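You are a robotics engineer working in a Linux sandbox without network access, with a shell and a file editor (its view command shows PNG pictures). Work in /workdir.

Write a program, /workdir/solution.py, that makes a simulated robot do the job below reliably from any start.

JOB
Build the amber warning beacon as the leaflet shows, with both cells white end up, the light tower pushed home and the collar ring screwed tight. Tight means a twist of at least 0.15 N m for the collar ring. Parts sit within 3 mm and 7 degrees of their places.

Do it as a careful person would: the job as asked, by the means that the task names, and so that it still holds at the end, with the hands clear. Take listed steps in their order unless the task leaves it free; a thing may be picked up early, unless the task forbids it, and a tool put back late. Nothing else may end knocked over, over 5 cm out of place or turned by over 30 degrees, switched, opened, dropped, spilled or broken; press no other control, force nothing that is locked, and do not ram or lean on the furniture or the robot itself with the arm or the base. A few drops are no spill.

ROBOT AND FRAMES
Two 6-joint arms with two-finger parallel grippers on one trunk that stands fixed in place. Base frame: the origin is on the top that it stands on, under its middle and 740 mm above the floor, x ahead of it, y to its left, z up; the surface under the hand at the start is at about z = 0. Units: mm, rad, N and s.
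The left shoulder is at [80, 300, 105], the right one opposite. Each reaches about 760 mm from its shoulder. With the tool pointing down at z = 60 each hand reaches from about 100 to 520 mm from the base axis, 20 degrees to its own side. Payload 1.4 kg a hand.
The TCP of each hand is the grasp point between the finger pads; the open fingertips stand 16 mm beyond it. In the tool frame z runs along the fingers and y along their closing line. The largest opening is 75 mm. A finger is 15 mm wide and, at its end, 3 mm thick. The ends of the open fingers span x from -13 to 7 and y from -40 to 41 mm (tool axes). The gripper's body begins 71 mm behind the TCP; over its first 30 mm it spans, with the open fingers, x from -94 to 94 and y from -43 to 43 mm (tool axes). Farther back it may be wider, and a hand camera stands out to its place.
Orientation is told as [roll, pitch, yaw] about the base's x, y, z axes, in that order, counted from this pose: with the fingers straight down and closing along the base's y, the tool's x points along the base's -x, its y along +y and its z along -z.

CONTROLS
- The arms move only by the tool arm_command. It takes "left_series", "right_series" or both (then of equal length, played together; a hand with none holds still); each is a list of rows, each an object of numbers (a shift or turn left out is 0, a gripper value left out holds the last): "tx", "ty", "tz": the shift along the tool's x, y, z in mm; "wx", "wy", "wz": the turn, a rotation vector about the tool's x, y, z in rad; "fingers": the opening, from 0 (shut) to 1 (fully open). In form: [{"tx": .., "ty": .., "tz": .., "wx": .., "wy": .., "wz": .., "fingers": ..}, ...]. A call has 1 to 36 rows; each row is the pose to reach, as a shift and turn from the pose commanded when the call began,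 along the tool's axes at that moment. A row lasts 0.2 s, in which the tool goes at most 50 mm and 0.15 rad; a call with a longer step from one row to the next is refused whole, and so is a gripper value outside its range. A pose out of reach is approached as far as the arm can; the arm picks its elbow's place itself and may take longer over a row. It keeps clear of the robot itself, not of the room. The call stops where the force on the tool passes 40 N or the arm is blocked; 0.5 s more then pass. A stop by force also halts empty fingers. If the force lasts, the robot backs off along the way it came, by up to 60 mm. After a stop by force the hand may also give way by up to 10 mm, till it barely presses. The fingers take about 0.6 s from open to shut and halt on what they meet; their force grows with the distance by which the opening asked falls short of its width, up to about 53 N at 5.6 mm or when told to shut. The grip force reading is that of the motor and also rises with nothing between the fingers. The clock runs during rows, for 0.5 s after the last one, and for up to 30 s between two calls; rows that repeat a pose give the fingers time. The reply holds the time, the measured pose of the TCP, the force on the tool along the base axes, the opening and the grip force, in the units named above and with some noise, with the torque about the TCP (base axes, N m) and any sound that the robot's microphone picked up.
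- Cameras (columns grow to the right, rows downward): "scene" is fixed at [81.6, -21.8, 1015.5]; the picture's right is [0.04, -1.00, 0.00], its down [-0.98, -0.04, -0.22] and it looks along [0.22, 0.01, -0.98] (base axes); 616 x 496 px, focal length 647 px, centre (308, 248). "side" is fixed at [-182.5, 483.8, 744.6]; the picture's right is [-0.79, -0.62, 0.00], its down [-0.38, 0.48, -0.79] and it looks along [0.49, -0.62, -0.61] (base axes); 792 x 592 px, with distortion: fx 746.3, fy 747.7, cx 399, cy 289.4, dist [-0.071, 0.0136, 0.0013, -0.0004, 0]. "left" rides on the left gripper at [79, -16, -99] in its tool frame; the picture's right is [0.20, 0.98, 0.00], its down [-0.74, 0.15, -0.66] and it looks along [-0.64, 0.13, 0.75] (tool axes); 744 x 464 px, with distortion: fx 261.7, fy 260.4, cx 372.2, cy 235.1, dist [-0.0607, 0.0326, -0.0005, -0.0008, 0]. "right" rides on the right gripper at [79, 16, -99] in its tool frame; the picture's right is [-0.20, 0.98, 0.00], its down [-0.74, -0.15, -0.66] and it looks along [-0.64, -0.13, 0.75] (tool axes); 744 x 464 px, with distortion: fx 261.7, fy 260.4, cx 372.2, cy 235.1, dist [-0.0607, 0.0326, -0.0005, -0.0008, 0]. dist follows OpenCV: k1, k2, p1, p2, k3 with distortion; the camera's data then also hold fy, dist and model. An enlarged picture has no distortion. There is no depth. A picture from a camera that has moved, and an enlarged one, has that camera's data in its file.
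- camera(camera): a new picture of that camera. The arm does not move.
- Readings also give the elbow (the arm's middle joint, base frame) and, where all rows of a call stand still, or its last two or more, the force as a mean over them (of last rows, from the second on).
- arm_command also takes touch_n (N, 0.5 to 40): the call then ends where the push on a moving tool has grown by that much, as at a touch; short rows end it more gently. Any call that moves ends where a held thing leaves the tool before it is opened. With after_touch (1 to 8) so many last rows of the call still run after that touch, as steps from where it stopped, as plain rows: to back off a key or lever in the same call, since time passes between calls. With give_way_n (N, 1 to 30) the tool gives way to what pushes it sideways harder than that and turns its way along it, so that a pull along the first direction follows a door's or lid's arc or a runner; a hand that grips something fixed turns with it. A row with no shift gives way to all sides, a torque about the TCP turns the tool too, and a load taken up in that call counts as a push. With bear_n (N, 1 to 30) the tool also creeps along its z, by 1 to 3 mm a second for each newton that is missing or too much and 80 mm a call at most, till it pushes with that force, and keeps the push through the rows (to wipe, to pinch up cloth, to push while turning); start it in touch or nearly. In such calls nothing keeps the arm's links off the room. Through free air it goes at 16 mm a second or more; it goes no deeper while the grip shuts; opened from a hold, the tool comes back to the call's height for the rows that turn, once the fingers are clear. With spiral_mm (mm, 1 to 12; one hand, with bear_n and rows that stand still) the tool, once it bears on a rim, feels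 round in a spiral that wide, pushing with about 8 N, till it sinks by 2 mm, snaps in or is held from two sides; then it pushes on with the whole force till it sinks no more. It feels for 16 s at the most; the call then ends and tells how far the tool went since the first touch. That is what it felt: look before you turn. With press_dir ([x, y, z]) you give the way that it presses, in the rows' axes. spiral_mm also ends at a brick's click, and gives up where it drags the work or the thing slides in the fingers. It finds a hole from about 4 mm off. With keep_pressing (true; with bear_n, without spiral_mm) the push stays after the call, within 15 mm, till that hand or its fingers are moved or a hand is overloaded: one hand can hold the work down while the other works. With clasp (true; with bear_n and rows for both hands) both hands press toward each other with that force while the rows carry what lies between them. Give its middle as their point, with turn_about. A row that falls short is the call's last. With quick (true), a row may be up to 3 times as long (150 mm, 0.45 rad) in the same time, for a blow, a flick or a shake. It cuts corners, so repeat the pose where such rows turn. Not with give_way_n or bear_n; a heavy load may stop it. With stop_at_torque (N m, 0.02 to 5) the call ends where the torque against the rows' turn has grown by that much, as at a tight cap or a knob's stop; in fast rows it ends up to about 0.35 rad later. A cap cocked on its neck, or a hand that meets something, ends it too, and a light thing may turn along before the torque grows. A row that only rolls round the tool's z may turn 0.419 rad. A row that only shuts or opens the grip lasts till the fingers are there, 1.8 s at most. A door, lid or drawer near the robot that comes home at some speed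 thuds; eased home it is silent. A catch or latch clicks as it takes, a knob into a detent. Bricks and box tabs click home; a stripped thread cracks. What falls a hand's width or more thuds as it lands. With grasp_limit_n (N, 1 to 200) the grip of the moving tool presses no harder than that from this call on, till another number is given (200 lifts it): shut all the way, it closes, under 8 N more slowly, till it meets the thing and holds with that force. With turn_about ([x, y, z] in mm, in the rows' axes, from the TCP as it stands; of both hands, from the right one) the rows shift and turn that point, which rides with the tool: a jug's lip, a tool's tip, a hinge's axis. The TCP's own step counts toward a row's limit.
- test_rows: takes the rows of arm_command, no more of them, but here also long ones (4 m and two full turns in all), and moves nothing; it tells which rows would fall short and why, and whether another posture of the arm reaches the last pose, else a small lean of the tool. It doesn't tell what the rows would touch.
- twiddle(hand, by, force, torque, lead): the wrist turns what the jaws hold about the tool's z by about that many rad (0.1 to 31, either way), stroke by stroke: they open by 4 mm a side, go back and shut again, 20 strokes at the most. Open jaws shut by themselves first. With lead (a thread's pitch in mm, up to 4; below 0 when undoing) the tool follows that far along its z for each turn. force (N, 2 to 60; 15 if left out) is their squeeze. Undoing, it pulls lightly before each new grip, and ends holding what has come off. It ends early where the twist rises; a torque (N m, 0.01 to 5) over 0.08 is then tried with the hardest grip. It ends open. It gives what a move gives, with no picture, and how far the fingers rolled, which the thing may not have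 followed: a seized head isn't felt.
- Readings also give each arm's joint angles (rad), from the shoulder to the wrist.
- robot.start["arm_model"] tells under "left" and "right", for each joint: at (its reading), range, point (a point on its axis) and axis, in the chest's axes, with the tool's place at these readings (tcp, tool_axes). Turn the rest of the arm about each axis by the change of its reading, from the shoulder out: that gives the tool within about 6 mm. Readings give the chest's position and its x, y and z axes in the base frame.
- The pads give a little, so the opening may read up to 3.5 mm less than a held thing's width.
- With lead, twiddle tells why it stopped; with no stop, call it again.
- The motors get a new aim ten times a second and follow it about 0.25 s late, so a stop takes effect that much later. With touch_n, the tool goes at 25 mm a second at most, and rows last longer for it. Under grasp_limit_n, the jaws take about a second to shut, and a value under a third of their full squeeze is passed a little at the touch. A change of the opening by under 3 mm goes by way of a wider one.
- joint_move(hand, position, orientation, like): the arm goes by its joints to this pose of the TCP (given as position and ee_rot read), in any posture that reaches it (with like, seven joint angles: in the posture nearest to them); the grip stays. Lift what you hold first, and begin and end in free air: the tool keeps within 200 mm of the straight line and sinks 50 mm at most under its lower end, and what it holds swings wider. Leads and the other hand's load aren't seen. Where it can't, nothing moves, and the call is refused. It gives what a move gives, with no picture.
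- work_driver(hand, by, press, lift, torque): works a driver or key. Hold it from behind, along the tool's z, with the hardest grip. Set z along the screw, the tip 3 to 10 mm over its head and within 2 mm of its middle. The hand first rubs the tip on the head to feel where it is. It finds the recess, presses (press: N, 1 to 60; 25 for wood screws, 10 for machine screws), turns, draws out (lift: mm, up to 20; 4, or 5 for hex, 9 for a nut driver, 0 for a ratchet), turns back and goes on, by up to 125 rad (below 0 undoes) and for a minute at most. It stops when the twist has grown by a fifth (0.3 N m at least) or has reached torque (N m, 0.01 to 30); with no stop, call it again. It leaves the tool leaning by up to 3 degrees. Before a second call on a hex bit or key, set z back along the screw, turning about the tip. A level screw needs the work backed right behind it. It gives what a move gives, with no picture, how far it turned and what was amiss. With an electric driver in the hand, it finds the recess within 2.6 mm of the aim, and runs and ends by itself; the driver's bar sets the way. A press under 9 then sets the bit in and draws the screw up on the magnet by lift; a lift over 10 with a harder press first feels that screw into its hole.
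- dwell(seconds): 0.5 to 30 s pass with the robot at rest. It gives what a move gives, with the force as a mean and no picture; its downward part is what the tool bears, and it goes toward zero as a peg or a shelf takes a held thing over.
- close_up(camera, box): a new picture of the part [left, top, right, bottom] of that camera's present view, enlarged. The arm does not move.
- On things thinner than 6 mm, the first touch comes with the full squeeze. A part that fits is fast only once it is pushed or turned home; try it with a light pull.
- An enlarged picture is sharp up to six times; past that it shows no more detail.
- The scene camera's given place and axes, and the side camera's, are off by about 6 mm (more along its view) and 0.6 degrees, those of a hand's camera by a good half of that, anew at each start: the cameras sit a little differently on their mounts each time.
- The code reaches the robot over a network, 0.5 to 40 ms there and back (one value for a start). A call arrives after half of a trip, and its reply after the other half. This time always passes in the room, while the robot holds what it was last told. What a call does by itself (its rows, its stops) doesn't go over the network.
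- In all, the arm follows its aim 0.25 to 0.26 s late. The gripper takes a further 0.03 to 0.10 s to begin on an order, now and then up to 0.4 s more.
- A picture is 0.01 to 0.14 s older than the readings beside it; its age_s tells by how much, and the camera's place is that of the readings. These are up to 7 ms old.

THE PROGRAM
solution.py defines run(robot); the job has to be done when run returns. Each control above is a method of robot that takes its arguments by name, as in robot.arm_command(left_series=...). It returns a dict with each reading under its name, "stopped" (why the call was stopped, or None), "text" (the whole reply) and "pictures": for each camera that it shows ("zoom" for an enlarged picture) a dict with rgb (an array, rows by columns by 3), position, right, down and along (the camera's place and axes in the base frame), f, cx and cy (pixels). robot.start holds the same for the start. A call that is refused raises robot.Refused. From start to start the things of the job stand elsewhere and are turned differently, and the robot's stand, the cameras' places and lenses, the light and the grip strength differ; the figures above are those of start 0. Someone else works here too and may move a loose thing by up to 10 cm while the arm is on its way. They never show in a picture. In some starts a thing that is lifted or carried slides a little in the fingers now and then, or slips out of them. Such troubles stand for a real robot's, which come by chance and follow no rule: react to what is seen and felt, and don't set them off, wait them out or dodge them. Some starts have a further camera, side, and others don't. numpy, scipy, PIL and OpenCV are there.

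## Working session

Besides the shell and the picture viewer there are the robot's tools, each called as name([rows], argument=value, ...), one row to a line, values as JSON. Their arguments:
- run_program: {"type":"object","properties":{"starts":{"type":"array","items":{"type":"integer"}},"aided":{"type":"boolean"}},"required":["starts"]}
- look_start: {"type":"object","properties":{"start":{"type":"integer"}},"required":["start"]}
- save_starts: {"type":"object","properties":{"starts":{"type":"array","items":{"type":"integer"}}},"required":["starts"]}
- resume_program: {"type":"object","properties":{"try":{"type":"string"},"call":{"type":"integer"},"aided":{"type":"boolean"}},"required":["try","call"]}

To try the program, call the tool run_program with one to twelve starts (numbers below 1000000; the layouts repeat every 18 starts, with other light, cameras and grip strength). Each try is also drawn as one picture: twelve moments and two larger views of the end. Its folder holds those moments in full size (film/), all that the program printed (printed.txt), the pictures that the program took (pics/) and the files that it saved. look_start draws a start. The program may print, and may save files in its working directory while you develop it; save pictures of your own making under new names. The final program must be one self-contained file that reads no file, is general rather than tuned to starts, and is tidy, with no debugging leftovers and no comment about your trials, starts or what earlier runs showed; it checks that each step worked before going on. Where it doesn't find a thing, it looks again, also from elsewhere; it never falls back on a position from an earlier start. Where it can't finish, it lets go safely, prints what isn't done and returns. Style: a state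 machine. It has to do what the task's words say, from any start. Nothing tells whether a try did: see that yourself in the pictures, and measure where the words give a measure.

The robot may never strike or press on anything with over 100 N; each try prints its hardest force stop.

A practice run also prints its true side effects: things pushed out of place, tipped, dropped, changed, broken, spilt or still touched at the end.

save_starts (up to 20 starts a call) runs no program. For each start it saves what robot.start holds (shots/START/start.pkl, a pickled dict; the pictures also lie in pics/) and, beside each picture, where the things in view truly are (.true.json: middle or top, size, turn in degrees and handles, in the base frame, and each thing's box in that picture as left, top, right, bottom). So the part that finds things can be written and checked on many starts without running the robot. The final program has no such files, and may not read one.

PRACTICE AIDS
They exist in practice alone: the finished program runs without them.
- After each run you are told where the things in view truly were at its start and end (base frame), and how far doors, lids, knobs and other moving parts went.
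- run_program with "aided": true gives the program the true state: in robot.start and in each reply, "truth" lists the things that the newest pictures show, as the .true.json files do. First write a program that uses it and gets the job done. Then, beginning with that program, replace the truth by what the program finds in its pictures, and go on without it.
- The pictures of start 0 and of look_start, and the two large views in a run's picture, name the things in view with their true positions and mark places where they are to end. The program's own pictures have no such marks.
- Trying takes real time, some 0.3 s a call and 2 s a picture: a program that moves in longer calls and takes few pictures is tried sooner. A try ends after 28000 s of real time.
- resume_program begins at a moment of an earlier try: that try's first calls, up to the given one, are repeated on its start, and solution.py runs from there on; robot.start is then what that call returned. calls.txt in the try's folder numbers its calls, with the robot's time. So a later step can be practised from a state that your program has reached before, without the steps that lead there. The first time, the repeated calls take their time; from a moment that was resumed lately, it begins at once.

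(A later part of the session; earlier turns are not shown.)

View /workdir/runs/042_start163/film.png

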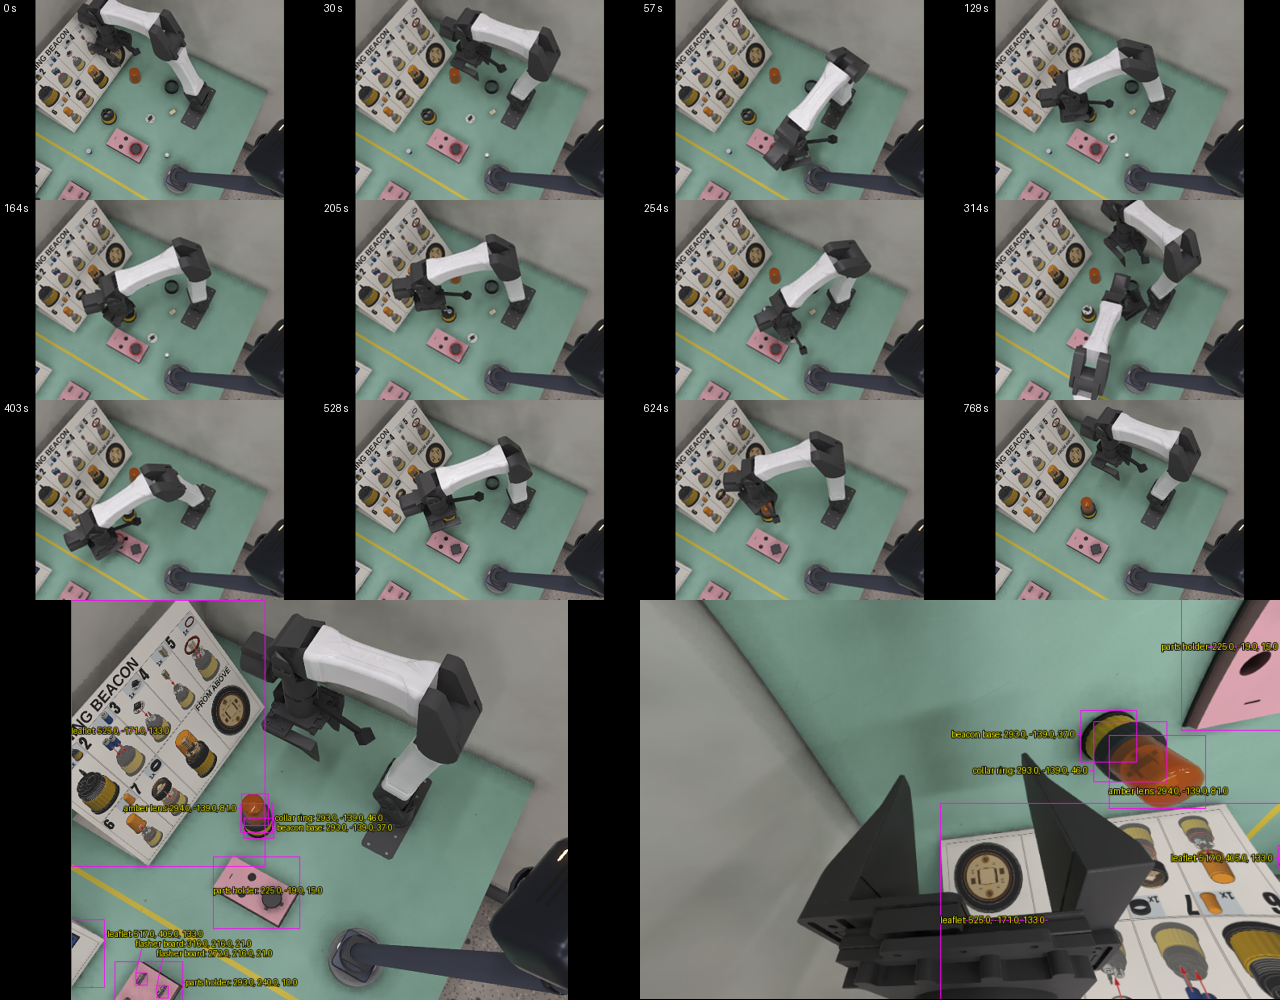

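```bash
cd /workdir && cat src/60_skills.py
```

```text
# ---------------------------------------------------------------- looking, taking and putting

MIN_QUALITY, RECOGNISED, GOOD = 0.45, 0.55, 0.66
PINCH = 0.95
GIVE = 0.23
GRIP_DOUBT = np.array([0.5, 0.3, 0.5, 0.015, 0.03, 0.015])
SLIP_DOUBT = np.array([2.5, 0.6, 2.5, 0.03, 0.12, 0.03])
SEAT_DOUBT = np.array([1.0, 1.0, 2.0, 0.04, 0.04, 0.04])
ASKEW = np.array([4.0, 4.0, 4.0, 0.14, 0.14, 0.14])


def turned_doubt(spread, pose):
    """The covariance, in base axes, of deviations that are given along the axes of a pose."""
    axes = np.kron(np.eye(2), pose[:3, :3])
    return (axes * spread ** 2) @ axes.T


def find_askew(view, shape, result):
    """Tries whether a thing that fits poorly has tilted; gives the better fit."""
    if result.quality >= GOOD:
        return result
    tilted = find(view, shape, result.pose, np.diag(ASKEW ** 2))
    return tilted if tilted.quality > max(result.quality + 0.15, RECOGNISED) else result


def find_turn(view, shape, result):
    """Tries every turn of a thing that is round but for its small features; gives the best fit."""
    spread = [1, 1, 1, 0.01, 0.01, 0.1]
    poses = [fit(view, shape, result.pose @ upright(0 * UP, yaw), spread).pose for yaw in np.arange(0, shape.period, 15 * DEG)]
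    return max([result] + [fit(view, shape, pose, spread, 1.0) for pose in poses], key=lambda result: result.quality)


def over(pose, height, part):
    """The pose of the tool at which the part that it holds is so high over a pose."""
    return shifted(pose, UP * height) @ inverse(part.local)


class Hands:
    """The skills that the job is made of."""

    def __init__(self, link):
        self.link = link
        self.arms = [Arm(link, "right"), Arm(link, "left")]
        self.world, self.calibration = World(self.arms), Calibration(self.arms)
        self.planner, self.base = Planner(self.world), self.world.base
        self.grip, self.width, self.pinched = None, None, PINCH_WIDTH - 0.7

    def look(self, arm, *parts, astray=0.0):
        """Measures parts in one enlarged picture; `astray` allows for their having moved by so many mm.
        Gives their poses as they are seen from the hand, and None for a part that is not seen."""
        extra = np.diag((astray * np.array([1, 1, 0.2, 0.002, 0.002, 0.03]) / 3) ** 2)
        doubts = {part: self.doubt(arm, part) + extra for part in parts}
        pad = 2 + 3 * np.sqrt(max(max(doubt[0, 0], doubt[1, 1]) for doubt in doubts.values()))
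        view, tool = arm.snap(np.vstack([part.points for part in parts]), pad), arm.pose
        fingers, results = arm.fingers, {}
        for part, doubt in doubts.items():
            view.screens = [fingers] + [(other.shape, other.pose) for other in self.world.parts if other is not part
                                        and other.margin < 5 and norm(other.middle - part.middle) < 100
                                        and not (part.rough and other.parent is part)]
            expected = results[part.parent].pose @ part.local if part.parent in results else part.pose
            if part.parent is self.base and self.base not in results:
                doubt = doubt + self.doubt(arm, self.base)
            result = self.recognise(view, part, doubt) if part.rough else find(view, part.shape, expected, doubt)
            if part.parent or part.kind == "seal":
                level, result = result, find_askew(view, part.shape, result)
                if result is not level and not part.parent:
                    part.rest(result.pose, ASKEW)
            if result.quality >= (RECOGNISED if part.rough else MIN_QUALITY):
                results[part] = result
        seen = {part: inverse(tool) @ result.pose for part, result in results.items()}
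        for part, result in results.items():
            result.pose = arm.pose @ seen[part]
            if part is arm.held:
                seen[part] = self.update_grip(arm, result)
            elif part.mark is not None:
                shift = (result.pose - part.pose)[:2, 3]
                if shift @ np.linalg.solve((doubts[part] - extra)[:2, :2], shift) > 9:
                    part.rest(levelled(part.mark.guess, result.pose), NUDGED)
                self.calibration.add(arm, part.mark, result)
                part.margin = 0.0
        return [arm.pose @ seen[part] if part in seen else None for part in parts]

    def recognise(self, view, part, doubt):
        """Finds out how a part rests that only the fixed cameras have seen."""
        place = part.middle
        poses = [posed(part.shape, posture, place, yaw_of(part.pose @ inverse(posture))) for posture in POSTURES[part.kind]]
        results = [find(view, self.world.figure(part), pose, doubt) for pose in poses]
        best = np.argmax([result.quality - 0.03 * rank for rank, result in enumerate(results)])
        result, pose = results[best], poses[best]
        if part is self.base:
            result = find_turn(view, self.world.figure(part), result)
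        pose = levelled(pose, result.pose)
        part.rest(shifted(pose, place - middle_of(part.shape, pose)), part.mark.spread)
        return result

    def doubt(self, arm, part):
        if part.mark is not None:
            return self.calibration.doubt(arm, part.mark)
        return turned_doubt(SLIP_DOUBT, arm.pose) if part is arm.held else np.diag(SEAT_DOUBT ** 2)

    def update_grip(self, arm, result):
        """Weighs a sighting of the held part against how it was taken. A part that has slid is taken as seen."""
        tool = arm.pose
        prior, noise = turned_doubt(GRIP_DOUBT, tool), fit_noise(result, arm.camera[:3, 3])
        change = twist_to(tool @ self.grip, result.pose)
        weighed = np.linalg.solve(prior + noise, change)
        if change @ weighed > 20:
            self.grip = arm.held.local = inverse(tool) @ result.pose
        else:
            arm.held.local = inverse(tool) @ nudged(tool @ self.grip, prior @ weighed)
        return arm.held.local

    def must_see(self, arm, *parts, besides=()):
        """Gives the poses of parts, after a wider search if need be. Parts `besides` them may be hidden."""
        for astray in (0, 15):
            poses = self.look(arm, *besides, *parts, astray=astray)[len(besides):]
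            missing = [part for part, pose in zip(parts, poses) if pose is None]
            if not missing:
                return poses
        raise Missing(missing[0])

    def visit(self, arm, viewpoint):
        self.world.travel(arm, viewpoint, FULL_OPENING)
        if len(arm.mount_fixes) < 4:
            arm.find_fingers()

    def inspect(self, *parts):
        """Looks at parts from close by, from one side after another; gives their poses as they are seen."""
        missing = parts[0]
        for arm in sorted(self.arms, key=lambda arm: not arm.calibrated):
            viewpoints = list(itertools.islice(self.planner.viewpoints(arm, parts[0]), 0, 9, 4))
            for number, viewpoint in enumerate(viewpoints):
                self.visit(arm, viewpoint)
                poses = self.look(arm, *parts, astray=8 * number)
                missing = next((part for part, pose in zip(parts, poses) if pose is None), None)
                if missing is None:
                    if not arm.calibrated:
                        self.calibrate(arm, parts[0])
                    return poses
            if viewpoints:
                break
        raise Missing(missing)

    def calibrate(self, arm, part):
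        """Looks at a part from several sides."""
        for yaw in (-0.9, 0.9, 0.0):
            viewpoint = next(self.planner.viewpoints(arm, part, [yaw]), None)
            if viewpoint is not None:
                self.visit(arm, viewpoint)
                self.must_see(arm, part)
        if not arm.mount_fixes:
            raise Setback(f"the {arm.side} hand's camera does not make out the fingers")
        arm.calibrated = True

    def surround(self, arm, part, grasp):
        """Brings the open fingers down round a part, look by look; gives its pose."""
        self.world.travel(arm, shifted(part.pose @ grasp.approach, UP * grasp.rise), grasp.opening)
        arm.open_to(grasp.opening)
        pose, = self.must_see(arm, part)
        if norm(twist_to(arm.pose, shifted(pose @ grasp.approach, UP * grasp.rise))[:3]) > 1.5:
            arm.glide(shifted(pose @ grasp.approach, UP * grasp.rise), tolerance=2.0)
        arm.glide(shifted(pose @ grasp.approach, UP * 4))
        pose, = self.must_see(arm, part)
        arm.glide(pose @ grasp.approach, step=3, tolerance=0.8)
        pose, = self.must_see(arm, part)
        if norm(twist_to(arm.pose, pose @ grasp.approach)[:3]) > 3:
            raise Setback(f"the fingers are not round the {part.kind}")
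        return pose if part.mark is None else nudged(pose, 0.5 * twist_to(pose, part.pose))

    def pick(self, arm, part, grasp):
        pose = self.surround(arm, part, grasp)
        self.close(arm, grasp.width, HANDLING[part.kind].force)
        if not max(grasp.width - 5, 0.2 * grasp.width) < arm.opening < grasp.width + 2.5:
            arm.open_to(grasp.opening)
            raise Missing(part)
        part.ride(arm, pose @ grasp.approach @ inverse(grasp.local))
        part.local[:3, 3] -= [0, apply(part.local, grasp.local[:3, 3])[1], 0]
        arm.held, self.grip, self.width = part, part.local, arm.opening
        arm.rise(grasp.rise, step=8)
        self.must_see(arm, part)

    def unseat(self, arm, part, grasp, spot):
        """Lifts the seal ring off its boss and lets it down over a spot close by. A pinch does not hold it for long,
        so this is done without a pause."""
        pose = self.surround(arm, part, grasp)
        self.pinch(arm)
        start, shift = arm.pose, (spot - part.pose)[:3, 3]
        for step, pace in ((UP * PINCH_LIFT, 45), (shift * [1, 1, 0] + UP * PINCH_LIFT, 25), (shift, 12)):
            arm.glide(shifted(start, step), pace)
        self.release(arm, 12)
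        part.rest(upright(spot[:3, 3] - UP * (PINCH_DEPTH + 2.7)), ROUGH)
        self.withdraw(arm)
        if all(self.look(arm, part)[0] is None for _ in range(2)):
            part.rest(pose, ROUGH)
            raise Setback(f"the {part.kind} has not come off its boss")

    def close(self, arm, width, force):
        """Closes the fingers on something this wide."""
        arm.stay(2, width + 4.5)
        arm.stay(1, 0, grasp_limit_n=force)

    def pinch(self, arm):
        """Closes the fingers anew until they barely press; the seal ring squashes and slides out of a firmer grip."""
        for attempt in range(24):
            arm.stay(2, PINCH_WIDTH + 4.5)
            forces = []
            for fingers in (self.pinched, None, None):
                arm.stay(1, fingers)
                forces.append(arm.grip_force)
            force = np.mean(forces[1:])
            if PINCH - 0.55 < force < PINCH + 0.55 + 0.03 * attempt and forces[0] < force + 1:
                return
            self.pinched = np.clip(self.pinched + np.clip((force - PINCH) / 11, -0.1, 0.3), PINCH_WIDTH - 2.2, PINCH_WIDTH + 0.8)

    def holds(self, arm):
        """Whether the part that was taken is still between the fingers."""
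        return arm.opening > max(self.width - 4, self.width / 2)

    def release(self, arm, spare):
        """Opens the fingers by so much; the grip is let off before its limit is lifted."""
        opening, arm.held = min(arm.opening + spare, FULL_OPENING), None
        arm.stay(2, opening)
        arm.stay(1, opening, grasp_limit_n=NO_LIMIT)
        arm.open_to(opening)

    def withdraw(self, arm):
        """Draws the hand, with what it holds, straight up until it is above everything that is close to it."""
        load = arm.held and (arm.held.shape, arm.held.local)
        hand = self.world.hand(arm, arm.joints, arm.opening, load)
        near = [part for part in self.world.parts if not carried_by(part, [arm]) and not part.lost
                and norm(part.middle[:2] - arm.pose[:2, 3]) < 50]
        height = max([part.points[:, 2].max() for part in near], default=20) + 12 - lowest(hand)
        if height > 0:
            arm.rise(height)

    def put_down(self, arm, spot):
        part = arm.held
        self.world.travel(arm, over(spot, HOVER, part))
        self.look(arm, part)
        arm.glide(over(spot, 4, part))
        arm.glide(over(spot, -0.5, part), step=2, adapt=False)
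        self.release(arm, min(HANDLING[part.kind].spare, 12))
        part.rest(spot, NUDGED * [2, 2, 1, 1, 1, 2])
        self.withdraw(arm)
        self.must_see(arm, part)

    def target(self, arm, part):
        """Looks at the held part and at what it goes on, and gives its seat as seen from the hand. The board is of
        no help when it is seen edge on."""
        if part.kind == "tower" and unit(arm.camera[:3, 3] - part.pose[:3, 3])[2] > 0.4:
            board = self.world.part("board")
            pose, _ = self.must_see(arm, board, part, besides=[self.base])
            turn = np.pi * round((yaw_of(part.seat) - yaw_of(board.local)) / np.pi)
            return upright(apply(pose, UP * SOCKET_TOP), yaw_of(pose) + turn)
        return self.must_see(arm, self.base, part)[0] @ part.seat

    def align(self, arm, part, height, tolerance, bias=0.0):
        """Corrects, look by look, until the held part is right over its seat, shifted by `bias`; gives that place."""
        lever = {"board": 14, "tower": 4}.get(part.kind, 0)
        for _ in range(10):
            target = shifted(self.target(arm, part), bias)
            twist = twist_to(part.pose, shifted(target, UP * height))
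            if norm(twist[:2]) + lever * abs(twist[5]) < tolerance and abs(twist[2]) < 1.8 and norm(twist[3:5]) < 0.035:
                return target
            if self.planner.strain(arm, over(target, height, part), arm.opening, 0.2, skip=[part]) == np.inf:
                raise Setback(f"the {part.kind} cannot be brought over its seat as it is held")
            arm.glide(over(target, height, part), step=5)
            tolerance *= 1.12
        raise Setback(f"the {part.kind} cannot be lined up with its seat")

    def insert(self, arm, part, release):
        """Lowers the held part, step by step and under the eye of the hand's camera, to `release` mm over its seat."""
        *stops, last = HANDLING[part.kind].stops
        self.world.travel(arm, over(self.base.pose @ part.seat, stops[0], part))
        for height, below in zip(stops, stops[1:] + [last]):
            arm.glide(over(self.align(arm, part, height, 1.5 if height == stops[0] else 0.9), below, part), step=5)
        target = self.enter(arm, part) if HANDLING[part.kind].entry else self.align(arm, part, last, 0.45)
        if (part.pose - target)[2, 3] > release + 0.5:
            arm.glide(over(target, release, part), step=2, adapt=False)
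        self.unsettle()

    def enter(self, arm, part):
        """Lowers the held part past the rim on which it could catch, and gives its seat. If it does catch, its
        height is known, which tells how far the camera has misjudged it along the line of sight."""
        handling, misjudged, sight = HANDLING[part.kind], 0.0, 0 * UP
        for feel in (0, 0, 1.2, -1.2, 2.4, -2.4):
            target = self.align(arm, part, handling.stops[-1], 0.45, (misjudged + feel) * sight * [1, 1, 0])
            arm.glide(over(target, handling.entry - 5.3, part), step=1.5, adapt=False)
            seat = self.target(arm, part)
            height, sight = (part.pose - seat)[2, 3], unit(part.pose[:3, 3] - arm.camera[:3, 3])
            if height < handling.entry - 2:
                return target
            misjudged = np.clip((height - handling.entry) / sight[2], -1.5, 1.5)
            arm.rise(handling.stops[-1] + 1 - height, step=3)
        raise Setback(f"the {part.kind} does not go in")

    def unsettle(self):
        """The base has been touched, and may stand a little differently now."""
        self.base.rest(levelled(self.base.mark.guess, self.base.pose), NUDGED)
        self.base.margin = 0.0

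    def press_home(self, arm, pose):
        """Pushes straight down on the thing at this pose, harder and harder; tells whether it was heard to snap in."""
        start, point, self.link.sounds = arm.pose, pose[:3, 3], []

        def level():
            return frame([*start[:2, 3], arm.pose[2, 3] - 0.5], start[:3, :3])

        for force in (3, 6, 8, 10, 12, 14, 17, 20):
            arm.push(level(), force, point)
            if self.link.sounds:
                arm.push(level(), force + 4, point)
                break
        arm.push(shifted(level(), UP * (0.5 + GIVE * force)), 0, point)
        return any("snap" in sound or "click" in sound for sound in self.link.sounds)

    def plug(self, arm, part):
        """Pushes the held tower home; tells whether it snapped in. Blades that stand beside their slots are slid
        about. They are not lifted, because they take the board along as soon as they are in."""
        start, axes = arm.pose, (self.base.pose @ part.seat)[:3, :2]
        for shift in ((0, 0), (0, 2.2), (0, -2.2), (3, 0), (-3, 0)):
            if any(shift):
                arm.push(frame([*(start[:3, 3] + axes @ shift)[:2], arm.pose[2, 3]], start[:3, :3]), 1.5, part.pose[:3, 3])
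            if self.press_home(arm, part.pose):
                return True
        return False

    def press_on(self, arm, part):
        """Pushes a part home with the fingertips on its top."""
        yaws, top = self.planner.stroke(arm), self.world.top(part)
        self.world.travel(arm, self.planner.astride(yaws[len(yaws) // 2], top + 14), 3)
        for height in (6, 0.5):
            axis = upright(self.must_see(arm, self.base, part)[1][:3, 3] * [1, 1, 0])
            arm.glide(self.planner.astride(yaws[len(yaws) // 2], top + height, axis), step=3)
        self.press_home(arm, shifted(axis, UP * top))
        self.unsettle()
        self.withdraw(arm)

    def set_on_thread(self, arm, part):
        """Lets the held collar sink until it rests on the thread."""
        start = arm.pose
        for _ in range(3):
            arm.push(frame([*start[:2, 3], arm.pose[2, 3] - 1.5], start[:3, :3]), 2, part.pose[:3, 3], rows=2)
        arm.push(frame([*start[:2, 3], arm.pose[2, 3] + 0.5], start[:3, :3]), 0, part.pose[:3, 3], rows=1)

    def straddle(self, arm, yaw, tips, opening):
        """Brings the open fingers down on both sides of the beacon; gives the base's pose as seen from there."""
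        outward, tool = self.planner.outward(arm), arm.pose
        height, now = tool[2, 3] - FINGERTIP, outward + wrapped(yaw_of(tool @ frame(rotation=TOOL_DOWN)) - outward)
        if norm(twist_to(tool, self.planner.astride(now, height))[[0, 1, 3, 4]] * [1, 1, 50, 50]) < 6:
            arm.open_to(opening)
            yaws = np.linspace(now, yaw, int(abs(yaw - now) / (7.5 * DEG)) + 2)[1:]
            path = [arm.joints_for(self.planner.astride(between, height)) for between in yaws]
            if any(q is None for q in path) or arm.play(path):
                raise Setback(f"the {arm.side} hand could not turn about the beacon")
        else:
            self.withdraw(arm)
            self.world.travel(arm, self.planner.astride(yaw, self.world.top(self.base) + 8), opening)
            arm.open_to(opening)
        for tolerance in (None, 0.8) if arm.pose[2, 3] - FINGERTIP > tips + 10 else (0.8,):
            pose = upright(self.must_see(arm, self.base)[0][:3, 3])
            arm.glide(self.planner.astride(yaw, tips + (0 if tolerance else 8), pose), step=8, tolerance=tolerance)
        return pose

    def centre_seal(self, arm):
        """Closes the fingers lightly on the thread below the seal ring, which pushes it to the middle; twice, crosswise."""
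        yaws = self.planner.stroke(arm)
        for index in (max(len(yaws) // 2 - 7, 0), min(len(yaws) // 2 + 8, len(yaws) - 1)):
            self.straddle(arm, yaws[index], 41, 70)
            arm.stay(1, 0, grasp_limit_n=8)
            self.release(arm, 20)
            self.unsettle()
        arm.rise(34)


# ---------------------------------------------------------------- screwing the collar

FREE_PRESS, HARD_PRESS = 8.0, 21.0
SNUG, JAMMED, TIGHT, AMPLE = 0.09, 0.2, 0.24, 0.34
COLLAR_HOME = 35.0


class Screwing:
    """Turns the collar stroke by stroke. The hand presses down so that the mat holds the base, and the twist is
    told by how far the soft wrist trails its aim, less what it trails while the collar runs free."""

    def __init__(self, hands, arm):
        self.hands, self.arm, self.planner = hands, arm, hands.planner
        self.collar, self.base = hands.world.part("collar"), hands.base
        self.free_lags, self.turned, self.axis = [], 0.0, None

    def height(self):
        """Measures the collar; gives the height of its foot on the base."""
        base, collar = self.hands.must_see(self.arm, self.base, self.collar)
        self.collar.local = self.collar.seat = frame(UP * (inverse(base) @ collar)[2, 3])
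        return self.collar.local[2, 3]

    def take(self, yaw):
        self.axis = self.hands.straddle(self.arm, yaw, self.collar.local[2, 3] + HANDLING["collar"].tips, 71)
        self.hands.close(self.arm, HANDLING["collar"].width, NO_LIMIT)
        if abs(self.arm.opening - HANDLING["collar"].width) > 4:
            self.leave()
            raise Setback("the fingers did not close on the collar")

    def leave(self):
        """Takes the press and the twist off, and lets go."""
        arm = self.arm
        yaw, tips = yaw_of(arm.pose @ frame(rotation=TOOL_DOWN)), arm.pose[2, 3] - FINGERTIP - self.axis[2, 3]
        q = arm.joints_for(self.planner.astride(yaw, tips + 1, self.axis))
        arm.play([arm.joints if q is None else q] * 2, adapt=False)
        self.hands.release(arm, 13.5)
        self.hands.unsettle()

    def turn(self, yaws, press):
        """Turns through these yaws; gives the twist in N m by which the wrist then trails, clockwise."""
        arm, tips = self.arm, self.arm.pose[2, 3] - FINGERTIP - self.axis[2, 3] - 0.3
        path = [arm.joints_for(self.planner.astride(yaw, tips, self.axis)) for yaw in yaws]
        if any(q is None for q in path) or arm.play([arm.straining(q, press, self.axis[:3, 3]) for q in path], adapt=False):
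            self.leave()
            raise Setback("the hand was stopped while it turned the collar")
        return STIFFNESS[5] * (arm.solve(arm.command, strict=False)[5] - arm.joints[5])

    def twist(self, lag):
        return lag - (np.median(self.free_lags) if len(self.free_lags) > 3 else 0.15)

    def run_down(self):
        """One stroke; tells whether the collar has begun to bind."""
        yaws, binds = self.planner.stroke(self.arm), False
        self.take(yaws[0])
        for piece in np.array_split(yaws[1:], round(len(yaws) / 6)):
            lag = self.turn(piece, FREE_PRESS if self.turned > np.pi else FREE_PRESS / 2)
            self.turned += len(piece) * 6 * DEG
            binds = self.twist(lag) > (SNUG if self.collar.local[2, 3] < COLLAR_HOME + 1.8 else JAMMED)
            if binds:
                break
            self.free_lags.append(lag)
        self.leave()
        return binds

    def back_off(self):
        """Undoes the collar until it has dropped back to the start of the thread."""
        while self.turned > -np.pi / 2:
            yaws = self.planner.stroke(self.arm)[::-1]
            self.take(yaws[0])
            for piece in np.array_split(yaws[1:], 3):
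                self.turn(piece, FREE_PRESS)
            self.leave()
            self.turned -= abs(yaws[-1] - yaws[0])
        self.turned = 0.0

    def tighten(self):
        """Turns on in small steps under a hard press; gives the twist that the collar has taken."""
        yaws, twists = self.planner.stroke(self.arm), [0.0]
        start = yaws[max(len(yaws) // 2 - 5, 0)]
        self.take(start)
        for press in np.linspace(0, HARD_PRESS, 4)[1:]:
            self.turn([start] * 2, press)
        for yaw in np.arange(start, max(start - 64 * DEG, yaws[-1]), -4 * DEG)[1:]:
            twists.append(self.twist(self.turn([yaw] * 2, HARD_PRESS)))
            if min(twists[-2:]) > AMPLE or sum(twist > TIGHT for twist in twists) > 4:
                break
        self.turn([yaw_of(self.arm.pose @ frame(rotation=TOOL_DOWN))] * 2, HARD_PRESS / 2)
        self.leave()
        return float(np.mean(twists[-2:]))
```

```bash
cd /workdir && cat src/30_arm.py src/40_world.py
```

```text
# ---------------------------------------------------------------- the arms

TOOL_DOWN = np.diag([-1.0, 1.0, -1.0])
UPPER_ARM, FOREARM, WRIST, HAND = 264.0, np.array([-60.0, 0, 245.0]), 74.0, np.array([44.0, 0, 166.2])
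FULL_OPENING, FINGERTIP, MAX_ROWS, NO_LIMIT, MAX_LAG = 75.0, 16.0, 36, 200, 0.03
STIFFNESS = np.array([80.0, 80.0, 80.0, 10.0, 10.0, 10.0])
# Along a finger: z, the x of its slanting back edge, and its thickness. Its straight front edge is at x = 7.
FINGER_Z = np.array([-76, -62, -52, -45, -33, -10, 16.0])
FINGER_BACK = np.array([-96, -94, -64, -56, -45, -27.5, -4.7])
FINGER_THICKNESS = np.array([27, 27, 24.5, 21.6, 16.7, 7.3, 2.9])
PEDESTAL = Tube(48, 0, 140)
# How far an arm may be off: six joint zeros, a shift and turn of its foot, a shift and turn of its tool.
ARM_ERRORS = np.r_[[3 * DEG] * 6, [15.0] * 3, [1.2 * DEG] * 3, [1.5] * 3, [0.4 * DEG] * 3]


class Fingers:
    """Both fingers at one opening, as a solid in the tool frame, grown by `margin`."""

    def __init__(self, opening, margin):
        self.opening, self.margin = opening, margin

    def distance(self, points):
        x, y, z = points[..., 0], np.abs(points[..., 1]) - self.opening / 2, points[..., 2]
        return np.max([x - 7, np.interp(z, FINGER_Z, FINGER_BACK) - x, -y, y - np.interp(z, FINGER_Z, FINGER_THICKNESS),
                       z - FINGERTIP], 0) - self.margin


def finger_shape(opening):
    edges = []
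    for k in (-1, 1):
        def at(x, y, z):
            return x, k * (opening / 2 + y), z
        edges += [Line(at(7, 3.22, 14), at(7.2, 7.32, -9.5), "dark", (0, -k, 0)),
                  Line(at(7.2, 8.15, -12.5), at(7.5, 21.6, -45), "dark", (0, -k, 0)),
                  Line(at(5.5, 0, 15.7), at(-3.2, 0, 15.7), "dark", -UP), Line(at(7, 1, 16), at(7, 1.8, 16), "dark", -UP),
                  Line(at(-6.2, 0, 14.3), at(-31, 0.86, -14), "dark", (1, 0, -0.5))]
    return Shape(edges, [Fingers(opening, -1.5)], np.pi)


@functools.lru_cache(None)
def hand_spheres(opening, side):
    """The gripper and its camera as rows of x, y, z and radius in the tool frame."""
    rows = []
    for z, k in itertools.product((16, 13, 10, 6, 2, -3, -10, -18, -26, -35, -45, -54, -62), (-1, 1)):
        back, thickness = np.interp(z, FINGER_Z, FINGER_BACK), np.interp(z, FINGER_Z, FINGER_THICKNESS)
        for x in np.linspace(back, 7, 2 + int((7 - back) / (3.0 if z > 0 else 9.0))):
            rows += [(x, k * (opening / 2 + y), z, 0) for y in (0, thickness)]
    wide = max(opening / 2 + 13, 30)
    rows += [(x, y, -85, 15) for x in np.linspace(-83, 0, 5) for y in np.linspace(-wide, wide, 5)]
    rows += [(-50, 0, -120, 44), (-44, 0, -160, 38), (87, 17 if side == "right" else -17, -108, 21)]
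    rows += [(x, 0, -122, 16) for x in (5, 30, 55)]
    return np.array(rows, float)


def cross_matrix(v):
    return np.array([[0, -v[2], v[1]], [v[2], 0, -v[0]], [-v[1], v[0], 0]])


class Arm:
    """One arm. Joint angles are as read; poses are true ones, as far as `errors` is calibrated."""

    def __init__(self, link, side):
        self.link, self.side = link, side
        start = link.reply
        model = start["arm_model"][side]
        self.foot = np.array(start["chest position"]) + [*model["point"][0][:2], 0]
        self.limits = np.array(model["range"])[[0, 1, 3, 4, 5, 6]]
        self.limits[4] -= np.pi / 2
        if side == "left":
            self.limits[0] = -self.limits[0, ::-1]
        self.errors = np.zeros(18)
        self.command, self.lag = self.reading, np.zeros(6)
        self.home = self.idle = self.joints
        self.picture = start["pictures"][side]
        self.mount = self.given_mount = inverse(self.reading) @ camera_pose(self.picture)
        self.held, self.calibrated, self.mount_fixes = None, False, []

    @property
    def reading(self):
        roll, pitch, yaw = self.link.reply[self.side + "_ee_rot"]
        turn = rot([0, 0, yaw]) @ rot([0, pitch, 0]) @ rot([roll, 0, 0])
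        return frame(self.link.reply[self.side + "_position"], turn @ TOOL_DOWN)

    @property
    def joints(self):
        return self.solve(self.reading, strict=False)

    @property
    def opening(self):
        return self.link.reply[self.side + "_width"]

    @property
    def grip_force(self):
        return self.link.reply[self.side + "_gripper_force"]

    @property
    def pose(self):
        return self.pose_at(self.joints)

    @property
    def camera(self):
        return self.pose @ self.mount

    @property
    def fingers(self):
        """The shape and pose of the fingers, which hide things from the hand's camera."""
        return Shape([], [Fingers(self.opening, 1.2)]), self.pose

    @property
    def handicap(self):
        """What it adds to the cost of a plan to use this arm."""
        return 0.0 if self.calibrated else 3.0

    def outline(self, q):
        """The arm at these joint angles, in a few spheres."""
        hand = hand_spheres(FULL_OPENING, self.side)[::4]
        return np.vstack([np.c_[apply(self.pose_at(q), hand[:, :3]), hand[:, 3] + 5], self.link_spheres(q)])

    def lookout(self, swing, radius):
        """The joint angles at which the hand points down from well above the table."""
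        return self.solve(upright(self.foot * [1, 1, 0], swing * DEG) @ frame([radius, 0, 150], TOOL_DOWN))

    def chain(self, q):
        """The ideal arm: its tool pose, and each joint's axis and a point on it."""
        x, y = np.eye(3)[:2]
        base = rot(UP * q[0])
        upper, fore, wrist = (base @ rot(y * angle) for angle in np.cumsum(q[1:4]))
        tool = wrist @ rot(x * q[4]) @ rot(UP * q[5])
        points = np.cumsum([self.foot, 20 * base[:, 0], UPPER_ARM * upper[:, 2], fore @ FOREARM, WRIST * wrist[:, 2],
                            0 * UP], 0)
        axes = np.array([UP, base[:, 1], base[:, 1], base[:, 1], wrist[:, 0], tool[:, 2]])
        return frame(points[5] + tool @ HAND, tool), axes, points

    def solve(self, pose, strict=True):
        """The ideal arm's joints for a tool pose; None where it is out of reach, if strict."""
        wrist = pose[:3, 3] - pose[:3, :3] @ HAND - self.foot
        swing = np.arctan2(wrist[1], wrist[0])
        local = rot(-UP * swing) @ pose[:3, :3]
        pitch = np.arctan2(local[0, 2], local[2, 2])
        out, high = np.hypot(*wrist[:2]) - 20 - WRIST * np.sin(pitch), wrist[2] - WRIST * np.cos(pitch)
        fore = norm(FOREARM)
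        cosine = (out ** 2 + high ** 2 - UPPER_ARM ** 2 - fore ** 2) / (2 * UPPER_ARM * fore)
        if strict and abs(cosine) > 0.93:
            return None
        bend = np.arccos(np.clip(cosine, -1, 1))
        shoulder = np.arctan2(out, high) - np.arctan2(fore * np.sin(bend), UPPER_ARM + fore * np.cos(bend))
        elbow = bend - np.arctan2(FOREARM[0], FOREARM[2])
        return np.array([swing, shoulder, elbow, wrapped(pitch - shoulder - elbow),
                         np.arcsin(np.clip(-local[1, 2], -1, 1)), np.arctan2(local[1, 0], local[1, 1])])

    def corrections(self):
        foot = nudged(frame(self.foot), self.errors[6:12]) @ frame(-self.foot)
        return foot, nudged(np.eye(4), self.errors[12:])

    def pose_at(self, q):
        foot, tool = self.corrections()
        return foot @ self.chain(q + self.errors[:6])[0] @ tool

    def joints_for(self, pose, margin=0.0):
        """The readings at which the tool truly has this pose, or None where that is beyond the arm."""
        foot, tool = self.corrections()
        true = self.solve(inverse(foot) @ pose @ inverse(tool))
        if true is None:
            return None
        q = true - self.errors[:6]
        return q if min(self.slack(q), self.slack(true)) >= margin else None

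    def slack(self, q):
        return min((q - self.limits[:, 0]).min(), (self.limits[:, 1] - q).min())

    def error_jacobian(self, q, point):
        """How a point that rides with the tool is shifted and turned by each of the arm's errors."""
        pose, axes, points = self.chain(q + self.errors[:6])
        blocks = [np.vstack([np.cross(axes, point - points).T, axes.T])]
        for turn, origin in ((np.eye(3), self.foot), (pose[:3, :3], pose[:3, 3])):
            blocks.append(np.block([[turn, -cross_matrix(point - origin) @ turn], [np.zeros((3, 3)), turn]]))
        return np.hstack(blocks)

    def link_spheres(self, q):
        """The upper arm, the elbow, the forearm and the wrist."""
        _, axes, points = self.chain(q + self.errors[:6])
        points = apply(self.corrections()[0], points)
        centres = [*np.linspace(points[1], points[2], 6)[1:], *np.linspace(points[2], points[3], 6)[1:],
                   (points[3] + points[4]) / 2 - 40 * axes[4], points[4] - 20 * axes[4], points[4] - 58 * axes[4]]
        return np.c_[centres, [42] * 4 + [64] + [42] * 4 + [52] + [42] * 3]

    def own_gap(self, q, opening):
        """The gap between the hand and the arm's own foot and upper arm, if these joint angles were the true ones."""
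        pose, _, points = self.chain(q)
        spheres = hand_spheres(round(opening), self.side)
        centres, upper = apply(pose, spheres[:, :3]), np.linspace(points[1], points[2], 6)[1:5]
        to_upper = np.linalg.norm(centres[:, None] - upper, axis=-1).min(1) - 34
        return float((np.minimum(to_upper, PEDESTAL.distance(centres - self.foot * [1, 1, 0])) - spheres[:, 3]).min())

    def effort(self, a, b, stride, swing):
        """How many rows it takes from one posture to another, at `stride` mm and `swing` rad a row."""
        poses = [self.chain(q)[0] for q in np.linspace(a, b, 5)]
        twists = np.array([twist_to(*pair) for pair in zip(poses, poses[1:])])
        return int(4 * max(np.linalg.norm(twists[:, :3], axis=1).max() / stride,
                           np.linalg.norm(twists[:, 3:], axis=1).max() / swing)) + 1

    @property
    def aim(self):
        """The posture that the arm was last told to take."""
        return self.solve(self.command, strict=False) + self.lag

    def play(self, path, fingers=None, adapt=True, **options):
        """Runs through these joint angles, a row each if it can, and tells why it was stopped, if it was. With
        `adapt`, most of what the arm falls short by is made up for in the next call."""
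        path = [q for a, b in zip([self.aim, *path], path) for q in np.linspace(a, b, self.effort(a, b, 46, 0.14) + 1)[1:]]
        for begin in range(0, len(path), MAX_ROWS):
            goals, rows = [self.chain(q - self.lag)[0] for q in path[begin:begin + MAX_ROWS]], []
            for goal in goals:
                step = inverse(self.command) @ goal
                rows.append(dict(zip(("tx", "ty", "tz", "wx", "wy", "wz"), map(float, (*step[:3, 3], *rotvec(step))))))
                if fingers is not None:
                    rows[-1]["fingers"] = float(np.clip(fingers / FULL_OPENING, 0, 1))
            reply = self.link.call("arm_command", **{self.side + "_series": rows}, **options)
            fell_short = "out of reach" in reply["text"]
            self.command = self.reading if reply["stopped"] or fell_short else goals[-1]
            if reply["stopped"] or "leant on" in reply["text"]:
                return reply["stopped"] or "it leant on something"
            if fell_short and np.abs(self.joints - path[:begin + MAX_ROWS][-1]).max() > 0.04:
                return "it fell short"
        if adapt and not fell_short:
            self.lag = np.clip(self.lag + 0.6 * np.clip(self.joints - path[-1], -0.02, 0.02), -MAX_LAG, MAX_LAG)
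        return None

    def sweep(self, waypoints, fingers=None):
        """Moves by the joints through these postures, at an easy pace."""
        path = [self.joints]
        for q in waypoints:
            path += list(np.linspace(path[-1], q, self.effort(path[-1], q, 30, 0.12) + 1)[1:])
        stopped = self.play(path[1:-1] + [path[-2] * 0.3 + path[-1] * 0.7, path[-1]], fingers)
        if stopped:
            raise Setback(f"the {self.side} arm did not get there: {stopped}")

    def straining(self, q, force, point, torque=0.0):
        """The aim at which the soft joints, held at `q`, push down on `point` and twist about the vertical."""
        _, axes, points = self.chain(q + self.errors[:6])
        levers = apply(inverse(self.corrections()[0]), point) - points
        return q + (np.cross(axes, levers) @ UP * -force / 1000 + axes @ UP * torque) / STIFFNESS

    def push(self, pose, force, point, rows=3):
        """Aims for a pose and, on top of that, pushes down on `point` with `force`."""
        q = self.joints_for(pose)
        if q is None or self.play([self.straining(q, force, point)] * rows, adapt=False):
            raise Setback(f"the {self.side} hand could not push")

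    def line(self, goal, step):
        """The postures along a straight way to a pose, `step` mm apart."""
        start = self.pose
        twist = twist_to(start, goal)
        count = int(max(norm(twist[:3]) / step, norm(twist[3:]) / 0.1)) + 1
        path = [self.joints_for(nudged(start, twist * (k + 1) / count)) for k in range(count)]
        if any(q is None for q in path):
            raise Setback(f"a pose is out of the {self.side} arm's reach")
        return path

    def glide(self, goal, step=12.0, tolerance=None, adapt=True):
        """Goes straight to a pose and, if a tolerance is given, corrects until it is that near. A thing that is only
        pinched, not held, may be reported as lost when it gives in the fingers; the move goes on then."""
        for _ in range(6):
            stopped = self.play(self.line(goal, step), adapt=adapt)
            if stopped and (self.held or "left the tool" not in stopped):
                raise Setback(f"the {self.side} hand did not get there: {stopped}")
            if not stopped and (tolerance is None or norm(twist_to(self.pose, goal)[:3]) < tolerance):
                return

    def stay(self, rows=1, fingers=None, **options):
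        return self.play([self.aim] * rows, fingers, adapt=False, **options)

    def open_to(self, opening):
        """Sets the fingers to an opening and waits for them."""
        for _ in range(3):
            if abs(self.opening - opening) > 1.2:
                self.stay(1, opening, grasp_limit_n=NO_LIMIT)

    def rise(self, height, step=12.0):
        """Draws the hand straight up, by as much of `height` as the arm can."""
        for share in (1.0, 0.75, 0.5, 0.25):
            goal = shifted(self.pose, UP * height * share)
            if self.joints_for(goal, DEG) is not None:
                return self.glide(goal, step)

    def snap(self, points, pad):
        """An enlarged picture of these points, with `pad` mm to spare around them."""
        wide = View(self.picture, self.camera)
        pixels, spare = wide.project(points), pad * wide.scale(points.mean(0))
        low, high = pixels.min(0) - spare, pixels.max(0) + spare
        size = wide.size * np.clip(((high - low) / wide.size).max(), 1 / 5.9, 1)
        corner = np.clip((low + high - size) / 2, 0, wide.size - size)
        return View(self.link.close_up(self.side, [*corner, *(corner + size)]), self.camera)

    def find_fingers(self):
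        """Corrects the camera's place on the hand by where it sees the open fingers."""
        shape, pose = finger_shape(self.opening), self.pose
        view = self.snap(apply(pose, shape.cloud[shape.cloud[:, 2] > -16]), 8)
        spread = np.r_[[5.0] * 3, [0.006] * 3]
        result = fit(view, shape, search(view, shape, pose, 9, 1.0)[0][1], spread, 3.0)
        result = fit(view, shape, result.pose, spread, 1.0)
        if result.quality > 0.55:
            self.mount_fixes.append(twist_to(self.given_mount, inverse(result.pose) @ self.camera))
            self.mount = nudged(self.given_mount, np.median(self.mount_fixes, 0))


class Link:
    """The way to the robot; keeps the newest readings."""

    def __init__(self, robot):
        self.robot, self.reply, self.sounds = robot, robot.start, []

    def call(self, control, **arguments):
        try:
            reply = getattr(self.robot, control)(**arguments)
        except self.robot.Refused as refusal:
            raise Setback(f"the robot refused a call: {refusal}") from refusal
        self.reply = {**self.reply, **reply}
        self.sounds += [line for line in reply["text"].splitlines() if line.startswith("heard")]
        return reply

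    def close_up(self, camera, box):
        return self.call("close_up", camera=camera, box=[int(edge) for edge in box])["pictures"]["zoom"]

    def camera(self, camera):
        return self.call("camera", camera=camera)["pictures"][camera]


# ---------------------------------------------------------------- the table and what stands on it

ROUGH = np.array([12.0, 12.0, 0.3, 0.004, 0.004, 1.5])
NUDGED = np.array([1.5, 1.5, 0.3, 0.004, 0.004, 0.04])
TRAVEL_HEIGHTS, AMPLE_ROOM, SCANT_ROOM = (50, 85, 110, 135, 170), 20.0, 9.0
FOOT_PLATE = Box((-48, -102, 0), (28, 102, 8))


class Obstacle:
    """Something to keep away from; `margin` allows for how roughly its place is known."""

    def __init__(self, solids, pose=np.eye(4), margin=0.0):
        self.shape, self.pose, self.margin, self.parent = Shape([], solids), pose, margin, None


class Part:
    """A thing of the job. It rests somewhere (`mark`), or it rides at `local` on a hand or on the base."""

    def __init__(self, kind):
        self.kind, self.shape = kind, SHAPES[kind]
        self.seat, self.fitted = None, False
        self.rest(frame(-1000 * UP), ROUGH)
        self.lost = True

    def rest(self, pose, spread):
        self.mark, self.parent, self.local, self.margin, self.lost = Landmark(pose, spread), None, None, spread[0], False

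    def ride(self, parent, pose):
        self.mark, self.parent, self.local, self.margin = None, parent, inverse(parent.pose) @ pose, 0.0

    @property
    def rough(self):
        """Whether it has not been seen from close by since it was found."""
        return self.margin >= ROUGH[0]

    @property
    def middle(self):
        return middle_of(self.shape, self.pose)

    @property
    def pose(self):
        return self.mark.pose if self.parent is None else self.parent.pose @ self.local

    @property
    def points(self):
        return apply(self.pose, self.shape.cloud)

    @property
    def lying(self):
        return tilt_of(self.pose) > 1

    @property
    def on_boss(self):
        """Whether it is the seal ring as it comes, round the boss of its holder."""
        return self.kind == "seal" and self.parent is None and self.pose[2, 3] > HOLDER_TOP + 4


class World:
    """Knows what is where, and finds clear ways for the arms."""

    def __init__(self, arms):
        self.arms, self.obstacles, self.shunned = arms, [], []
        self.parts = [Part(kind) for kind in ("base", "cell", "cell", "board", "tower", "seal", "lens", "collar", "holder")]
        self.base, self.holder = self.parts[0], self.parts[-1]
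        arms[0].idle = arms[0].lookout(0, 170)
        self.parked = {arm: arm.outline(arm.idle) for arm in arms}
        self.fixtures = [Obstacle([Tube(52, 0, 45), Tube(42, 0, 110), Tube(25, 0, 600)])]
        self.fixtures += [Obstacle([PEDESTAL, FOOT_PLATE], frame(arm.foot * [1, 1, 0])) for arm in arms]

    def part(self, kind):
        return next(part for part in self.parts if part.kind == kind)

    def figure(self, part):
        """The shape by which a part is recognised, with all that has been fitted to it."""
        riders = [other for other in self.parts if other.parent is part and other.fitted]
        edges = [Moved(edge, rider.local) for rider in riders for edge in rider.shape.edges]
        solids = [Moved(solid, rider.local) for rider in riders for solid in rider.shape.solids]
        return Shape(part.shape.edges + edges, part.shape.solids + solids, part.shape.period * (1 + (len(riders) == 1)))

    def top(self, part):
        """The height of a part with all that rides on it."""
        return max(other.points[:, 2].max() for other in self.parts if carried_by(other, [part]))

    def hand(self, arm, q, opening, load=None):
        """The hand at these joint angles as spheres, with what it carries: a (shape, pose in the tool frame)."""
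        rows = hand_spheres(round(opening), arm.side)
        if load:
            cloud = apply(load[1], load[0].cloud)
            rows = np.vstack([rows, np.c_[cloud, np.zeros(len(cloud))]])
        return np.c_[apply(arm.pose_at(q), rows[:, :3]), rows[:, 3]]

    def room(self, arm, q, opening, load=None, skip=()):
        """The least gap between the arm at these joint angles and anything but the table and the parts in `skip`.
        One arm works at a time; the other waits in its idle posture."""
        hand, links = self.hand(arm, q, opening, load), arm.link_spheres(q)
        body = np.vstack([hand, links])
        gaps = [arm.own_gap(q, opening) - 12, arm.own_gap(q + arm.errors[:6], opening) - 6, lowest(links) - 15]
        skip = [*skip, arm]
        for thing in self.fixtures + self.obstacles + self.parts:
            if not carried_by(thing, skip):
                spheres = hand if thing in self.fixtures[1:] else body
                gaps.append(gap_to(spheres, thing.shape, thing.pose) - thing.margin)
        for other in self.arms:
            if other is not arm:
                gaps.append(sphere_gap(body[body[:, 3] > 0], self.parked[other]) - 25)
        return min(gaps)

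    def raised(self, arm, q, opening, load, height):
        """The posture with the hand lifted until all of it is `height` above the table."""
        low, high = np.minimum(arm.limits[:, 0] + 0.06, q), np.maximum(arm.limits[:, 1] - 0.06, q)
        for _ in range(30):
            if lowest(self.hand(arm, q, opening, load)) >= height:
                break
            higher = arm.solve(shifted(arm.chain(q)[0], 9 * UP))
            q = np.clip(q - [0, 0.025, 0, 0, 0, 0] if higher is None else higher, low, high)
        return q

    def ways(self, arm, goal, opening, load):
        """Lists of postures that lead to `goal`, each with the room that it should leave: over the top of the parts
        at first, then by ever wider detours."""
        start, chance = arm.joints, np.random.default_rng(0)
        if norm(arm.pose_at(goal)[:3, 3] - arm.pose[:3, 3]) < 60:
            yield [goal], AMPLE_ROOM
        heights = TRAVEL_HEIGHTS if load else TRAVEL_HEIGHTS[1:] + TRAVEL_HEIGHTS[:1]
        ends = [[self.raised(arm, q, opening, load, height) for q in (start, goal)] for height in heights]
        for room, (height, (a, b)) in itertools.product((AMPLE_ROOM, SCANT_ROOM), zip(heights, ends)):
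            count = int(np.abs(b - a).max() / 0.35) + 2
            yield [self.raised(arm, q, opening, load, height) for q in np.linspace(a, b, count)] + [goal], room
        ends.append([start, goal])
        for spread in np.linspace(0.1, 1.0, 400):
            a, b, height = chance.choice(ends)[0], chance.choice(ends)[1], chance.choice(TRAVEL_HEIGHTS[:2])
            detour = chance.normal(0, spread * np.array([0.3, 0.4, 0.5, 0.6, 0.5, 0.5]))
            vias = [np.clip(a + share * (b - a) + detour, *(arm.limits + [0.1, -0.1]).T)
                    for share in np.sort(chance.random(chance.integers(1, 3)))]
            if all(arm.solve(arm.chain(q)[0]) is not None and abs(q[4]) < 1.2 for q in vias):
                yield [a] + [self.raised(arm, q, opening, load, height) for q in vias] + [b, goal], SCANT_ROOM

    def route(self, arm, goal, opening):
        """Postures that lead to `goal` with room to spare."""
        start, load = arm.joints, arm.held and (arm.held.shape, arm.held.local)
        opening = max(opening, arm.opening)
        needed = [self.room(arm, q, opening, load) - 2 for q in (start, goal)]
        floor = min(AMPLE_ROOM, *(lowest(self.hand(arm, q, opening, load)) - 2 for q in (start, goal)))

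        def clear(q, room):
            gap = min(room, *(least + 2 * room * np.abs(q - end).max() for least, end in zip(needed, (start, goal))))
            return lowest(self.hand(arm, q, opening, load)) > floor and self.room(arm, q, opening, load) > gap

        for waypoints, room in self.ways(arm, goal, opening, load):
            legs = zip([start] + waypoints, waypoints)
            steps = np.vstack([np.linspace(a, b, int(np.abs(b - a).max() / 0.04) + 2)[1:] for a, b in legs])
            if all(clear(q, room) for offset in (4, 0, 2, 6, 1, 3, 5, 7) for q in steps[offset::8]):
                return waypoints
        self.shunned += [(arm, goal)] * 3
        raise Setback(f"no clear way for the {arm.side} arm")

    def travel(self, arm, goal, fingers=None):
        """Takes an arm to a pose, or to joint angles."""
        q = goal if goal.ndim == 1 else arm.joints_for(goal)
        if q is None:
            raise Setback(f"a pose is out of the {arm.side} arm's reach")
        for other in self.arms:
            if other is not arm and np.abs(other.joints - other.idle).max() > 0.1:
                self.travel(other, other.idle)
        waypoints = self.route(arm, q, fingers or 0)
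        kept = [b for a, b in zip([arm.joints] + waypoints, waypoints) if np.abs(b - a).max() > 1e-6]
        arm.sweep(kept or [q], fingers)

    def park(self):
        """Lets each arm wait as far to its own side as there is room for."""
        for arm, side in zip(self.arms[::-1], (1, -1)):
            postures = [arm.lookout(side * swing, 170) for swing in (30, 22, 15, 8)]
            idle = next((q for q in postures if self.room(arm, q, FULL_OPENING) > 15), arm.idle)
            if arm.side == "left":
                self.travel(arm, idle)
            arm.idle, self.parked[arm] = idle, arm.outline(idle)


def middle_of(shape, pose):
    """The point on the table under the middle of a thing."""
    return apply(pose, UP * (shape.cloud[:, 2].min() + shape.cloud[:, 2].max()) / 2) * [1, 1, 0]


def carried_by(thing, others):
    """Whether a thing is one of the others, or rides on one of them."""
    return thing in others or (getattr(thing, "parent", None) is not None and carried_by(thing.parent, others))


def gap_to(spheres, shape, pose):
    return float((shape.distance(apply(inverse(pose), spheres[:, :3])) - spheres[:, 3]).min())


def sphere_gap(some, others):
    return float((np.linalg.norm(some[:, None, :3] - others[:, :3], axis=-1) - some[:, None, 3] - others[:, 3]).min())


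def lowest(spheres):
    return float((spheres[:, 2] - spheres[:, 3]).min())
```

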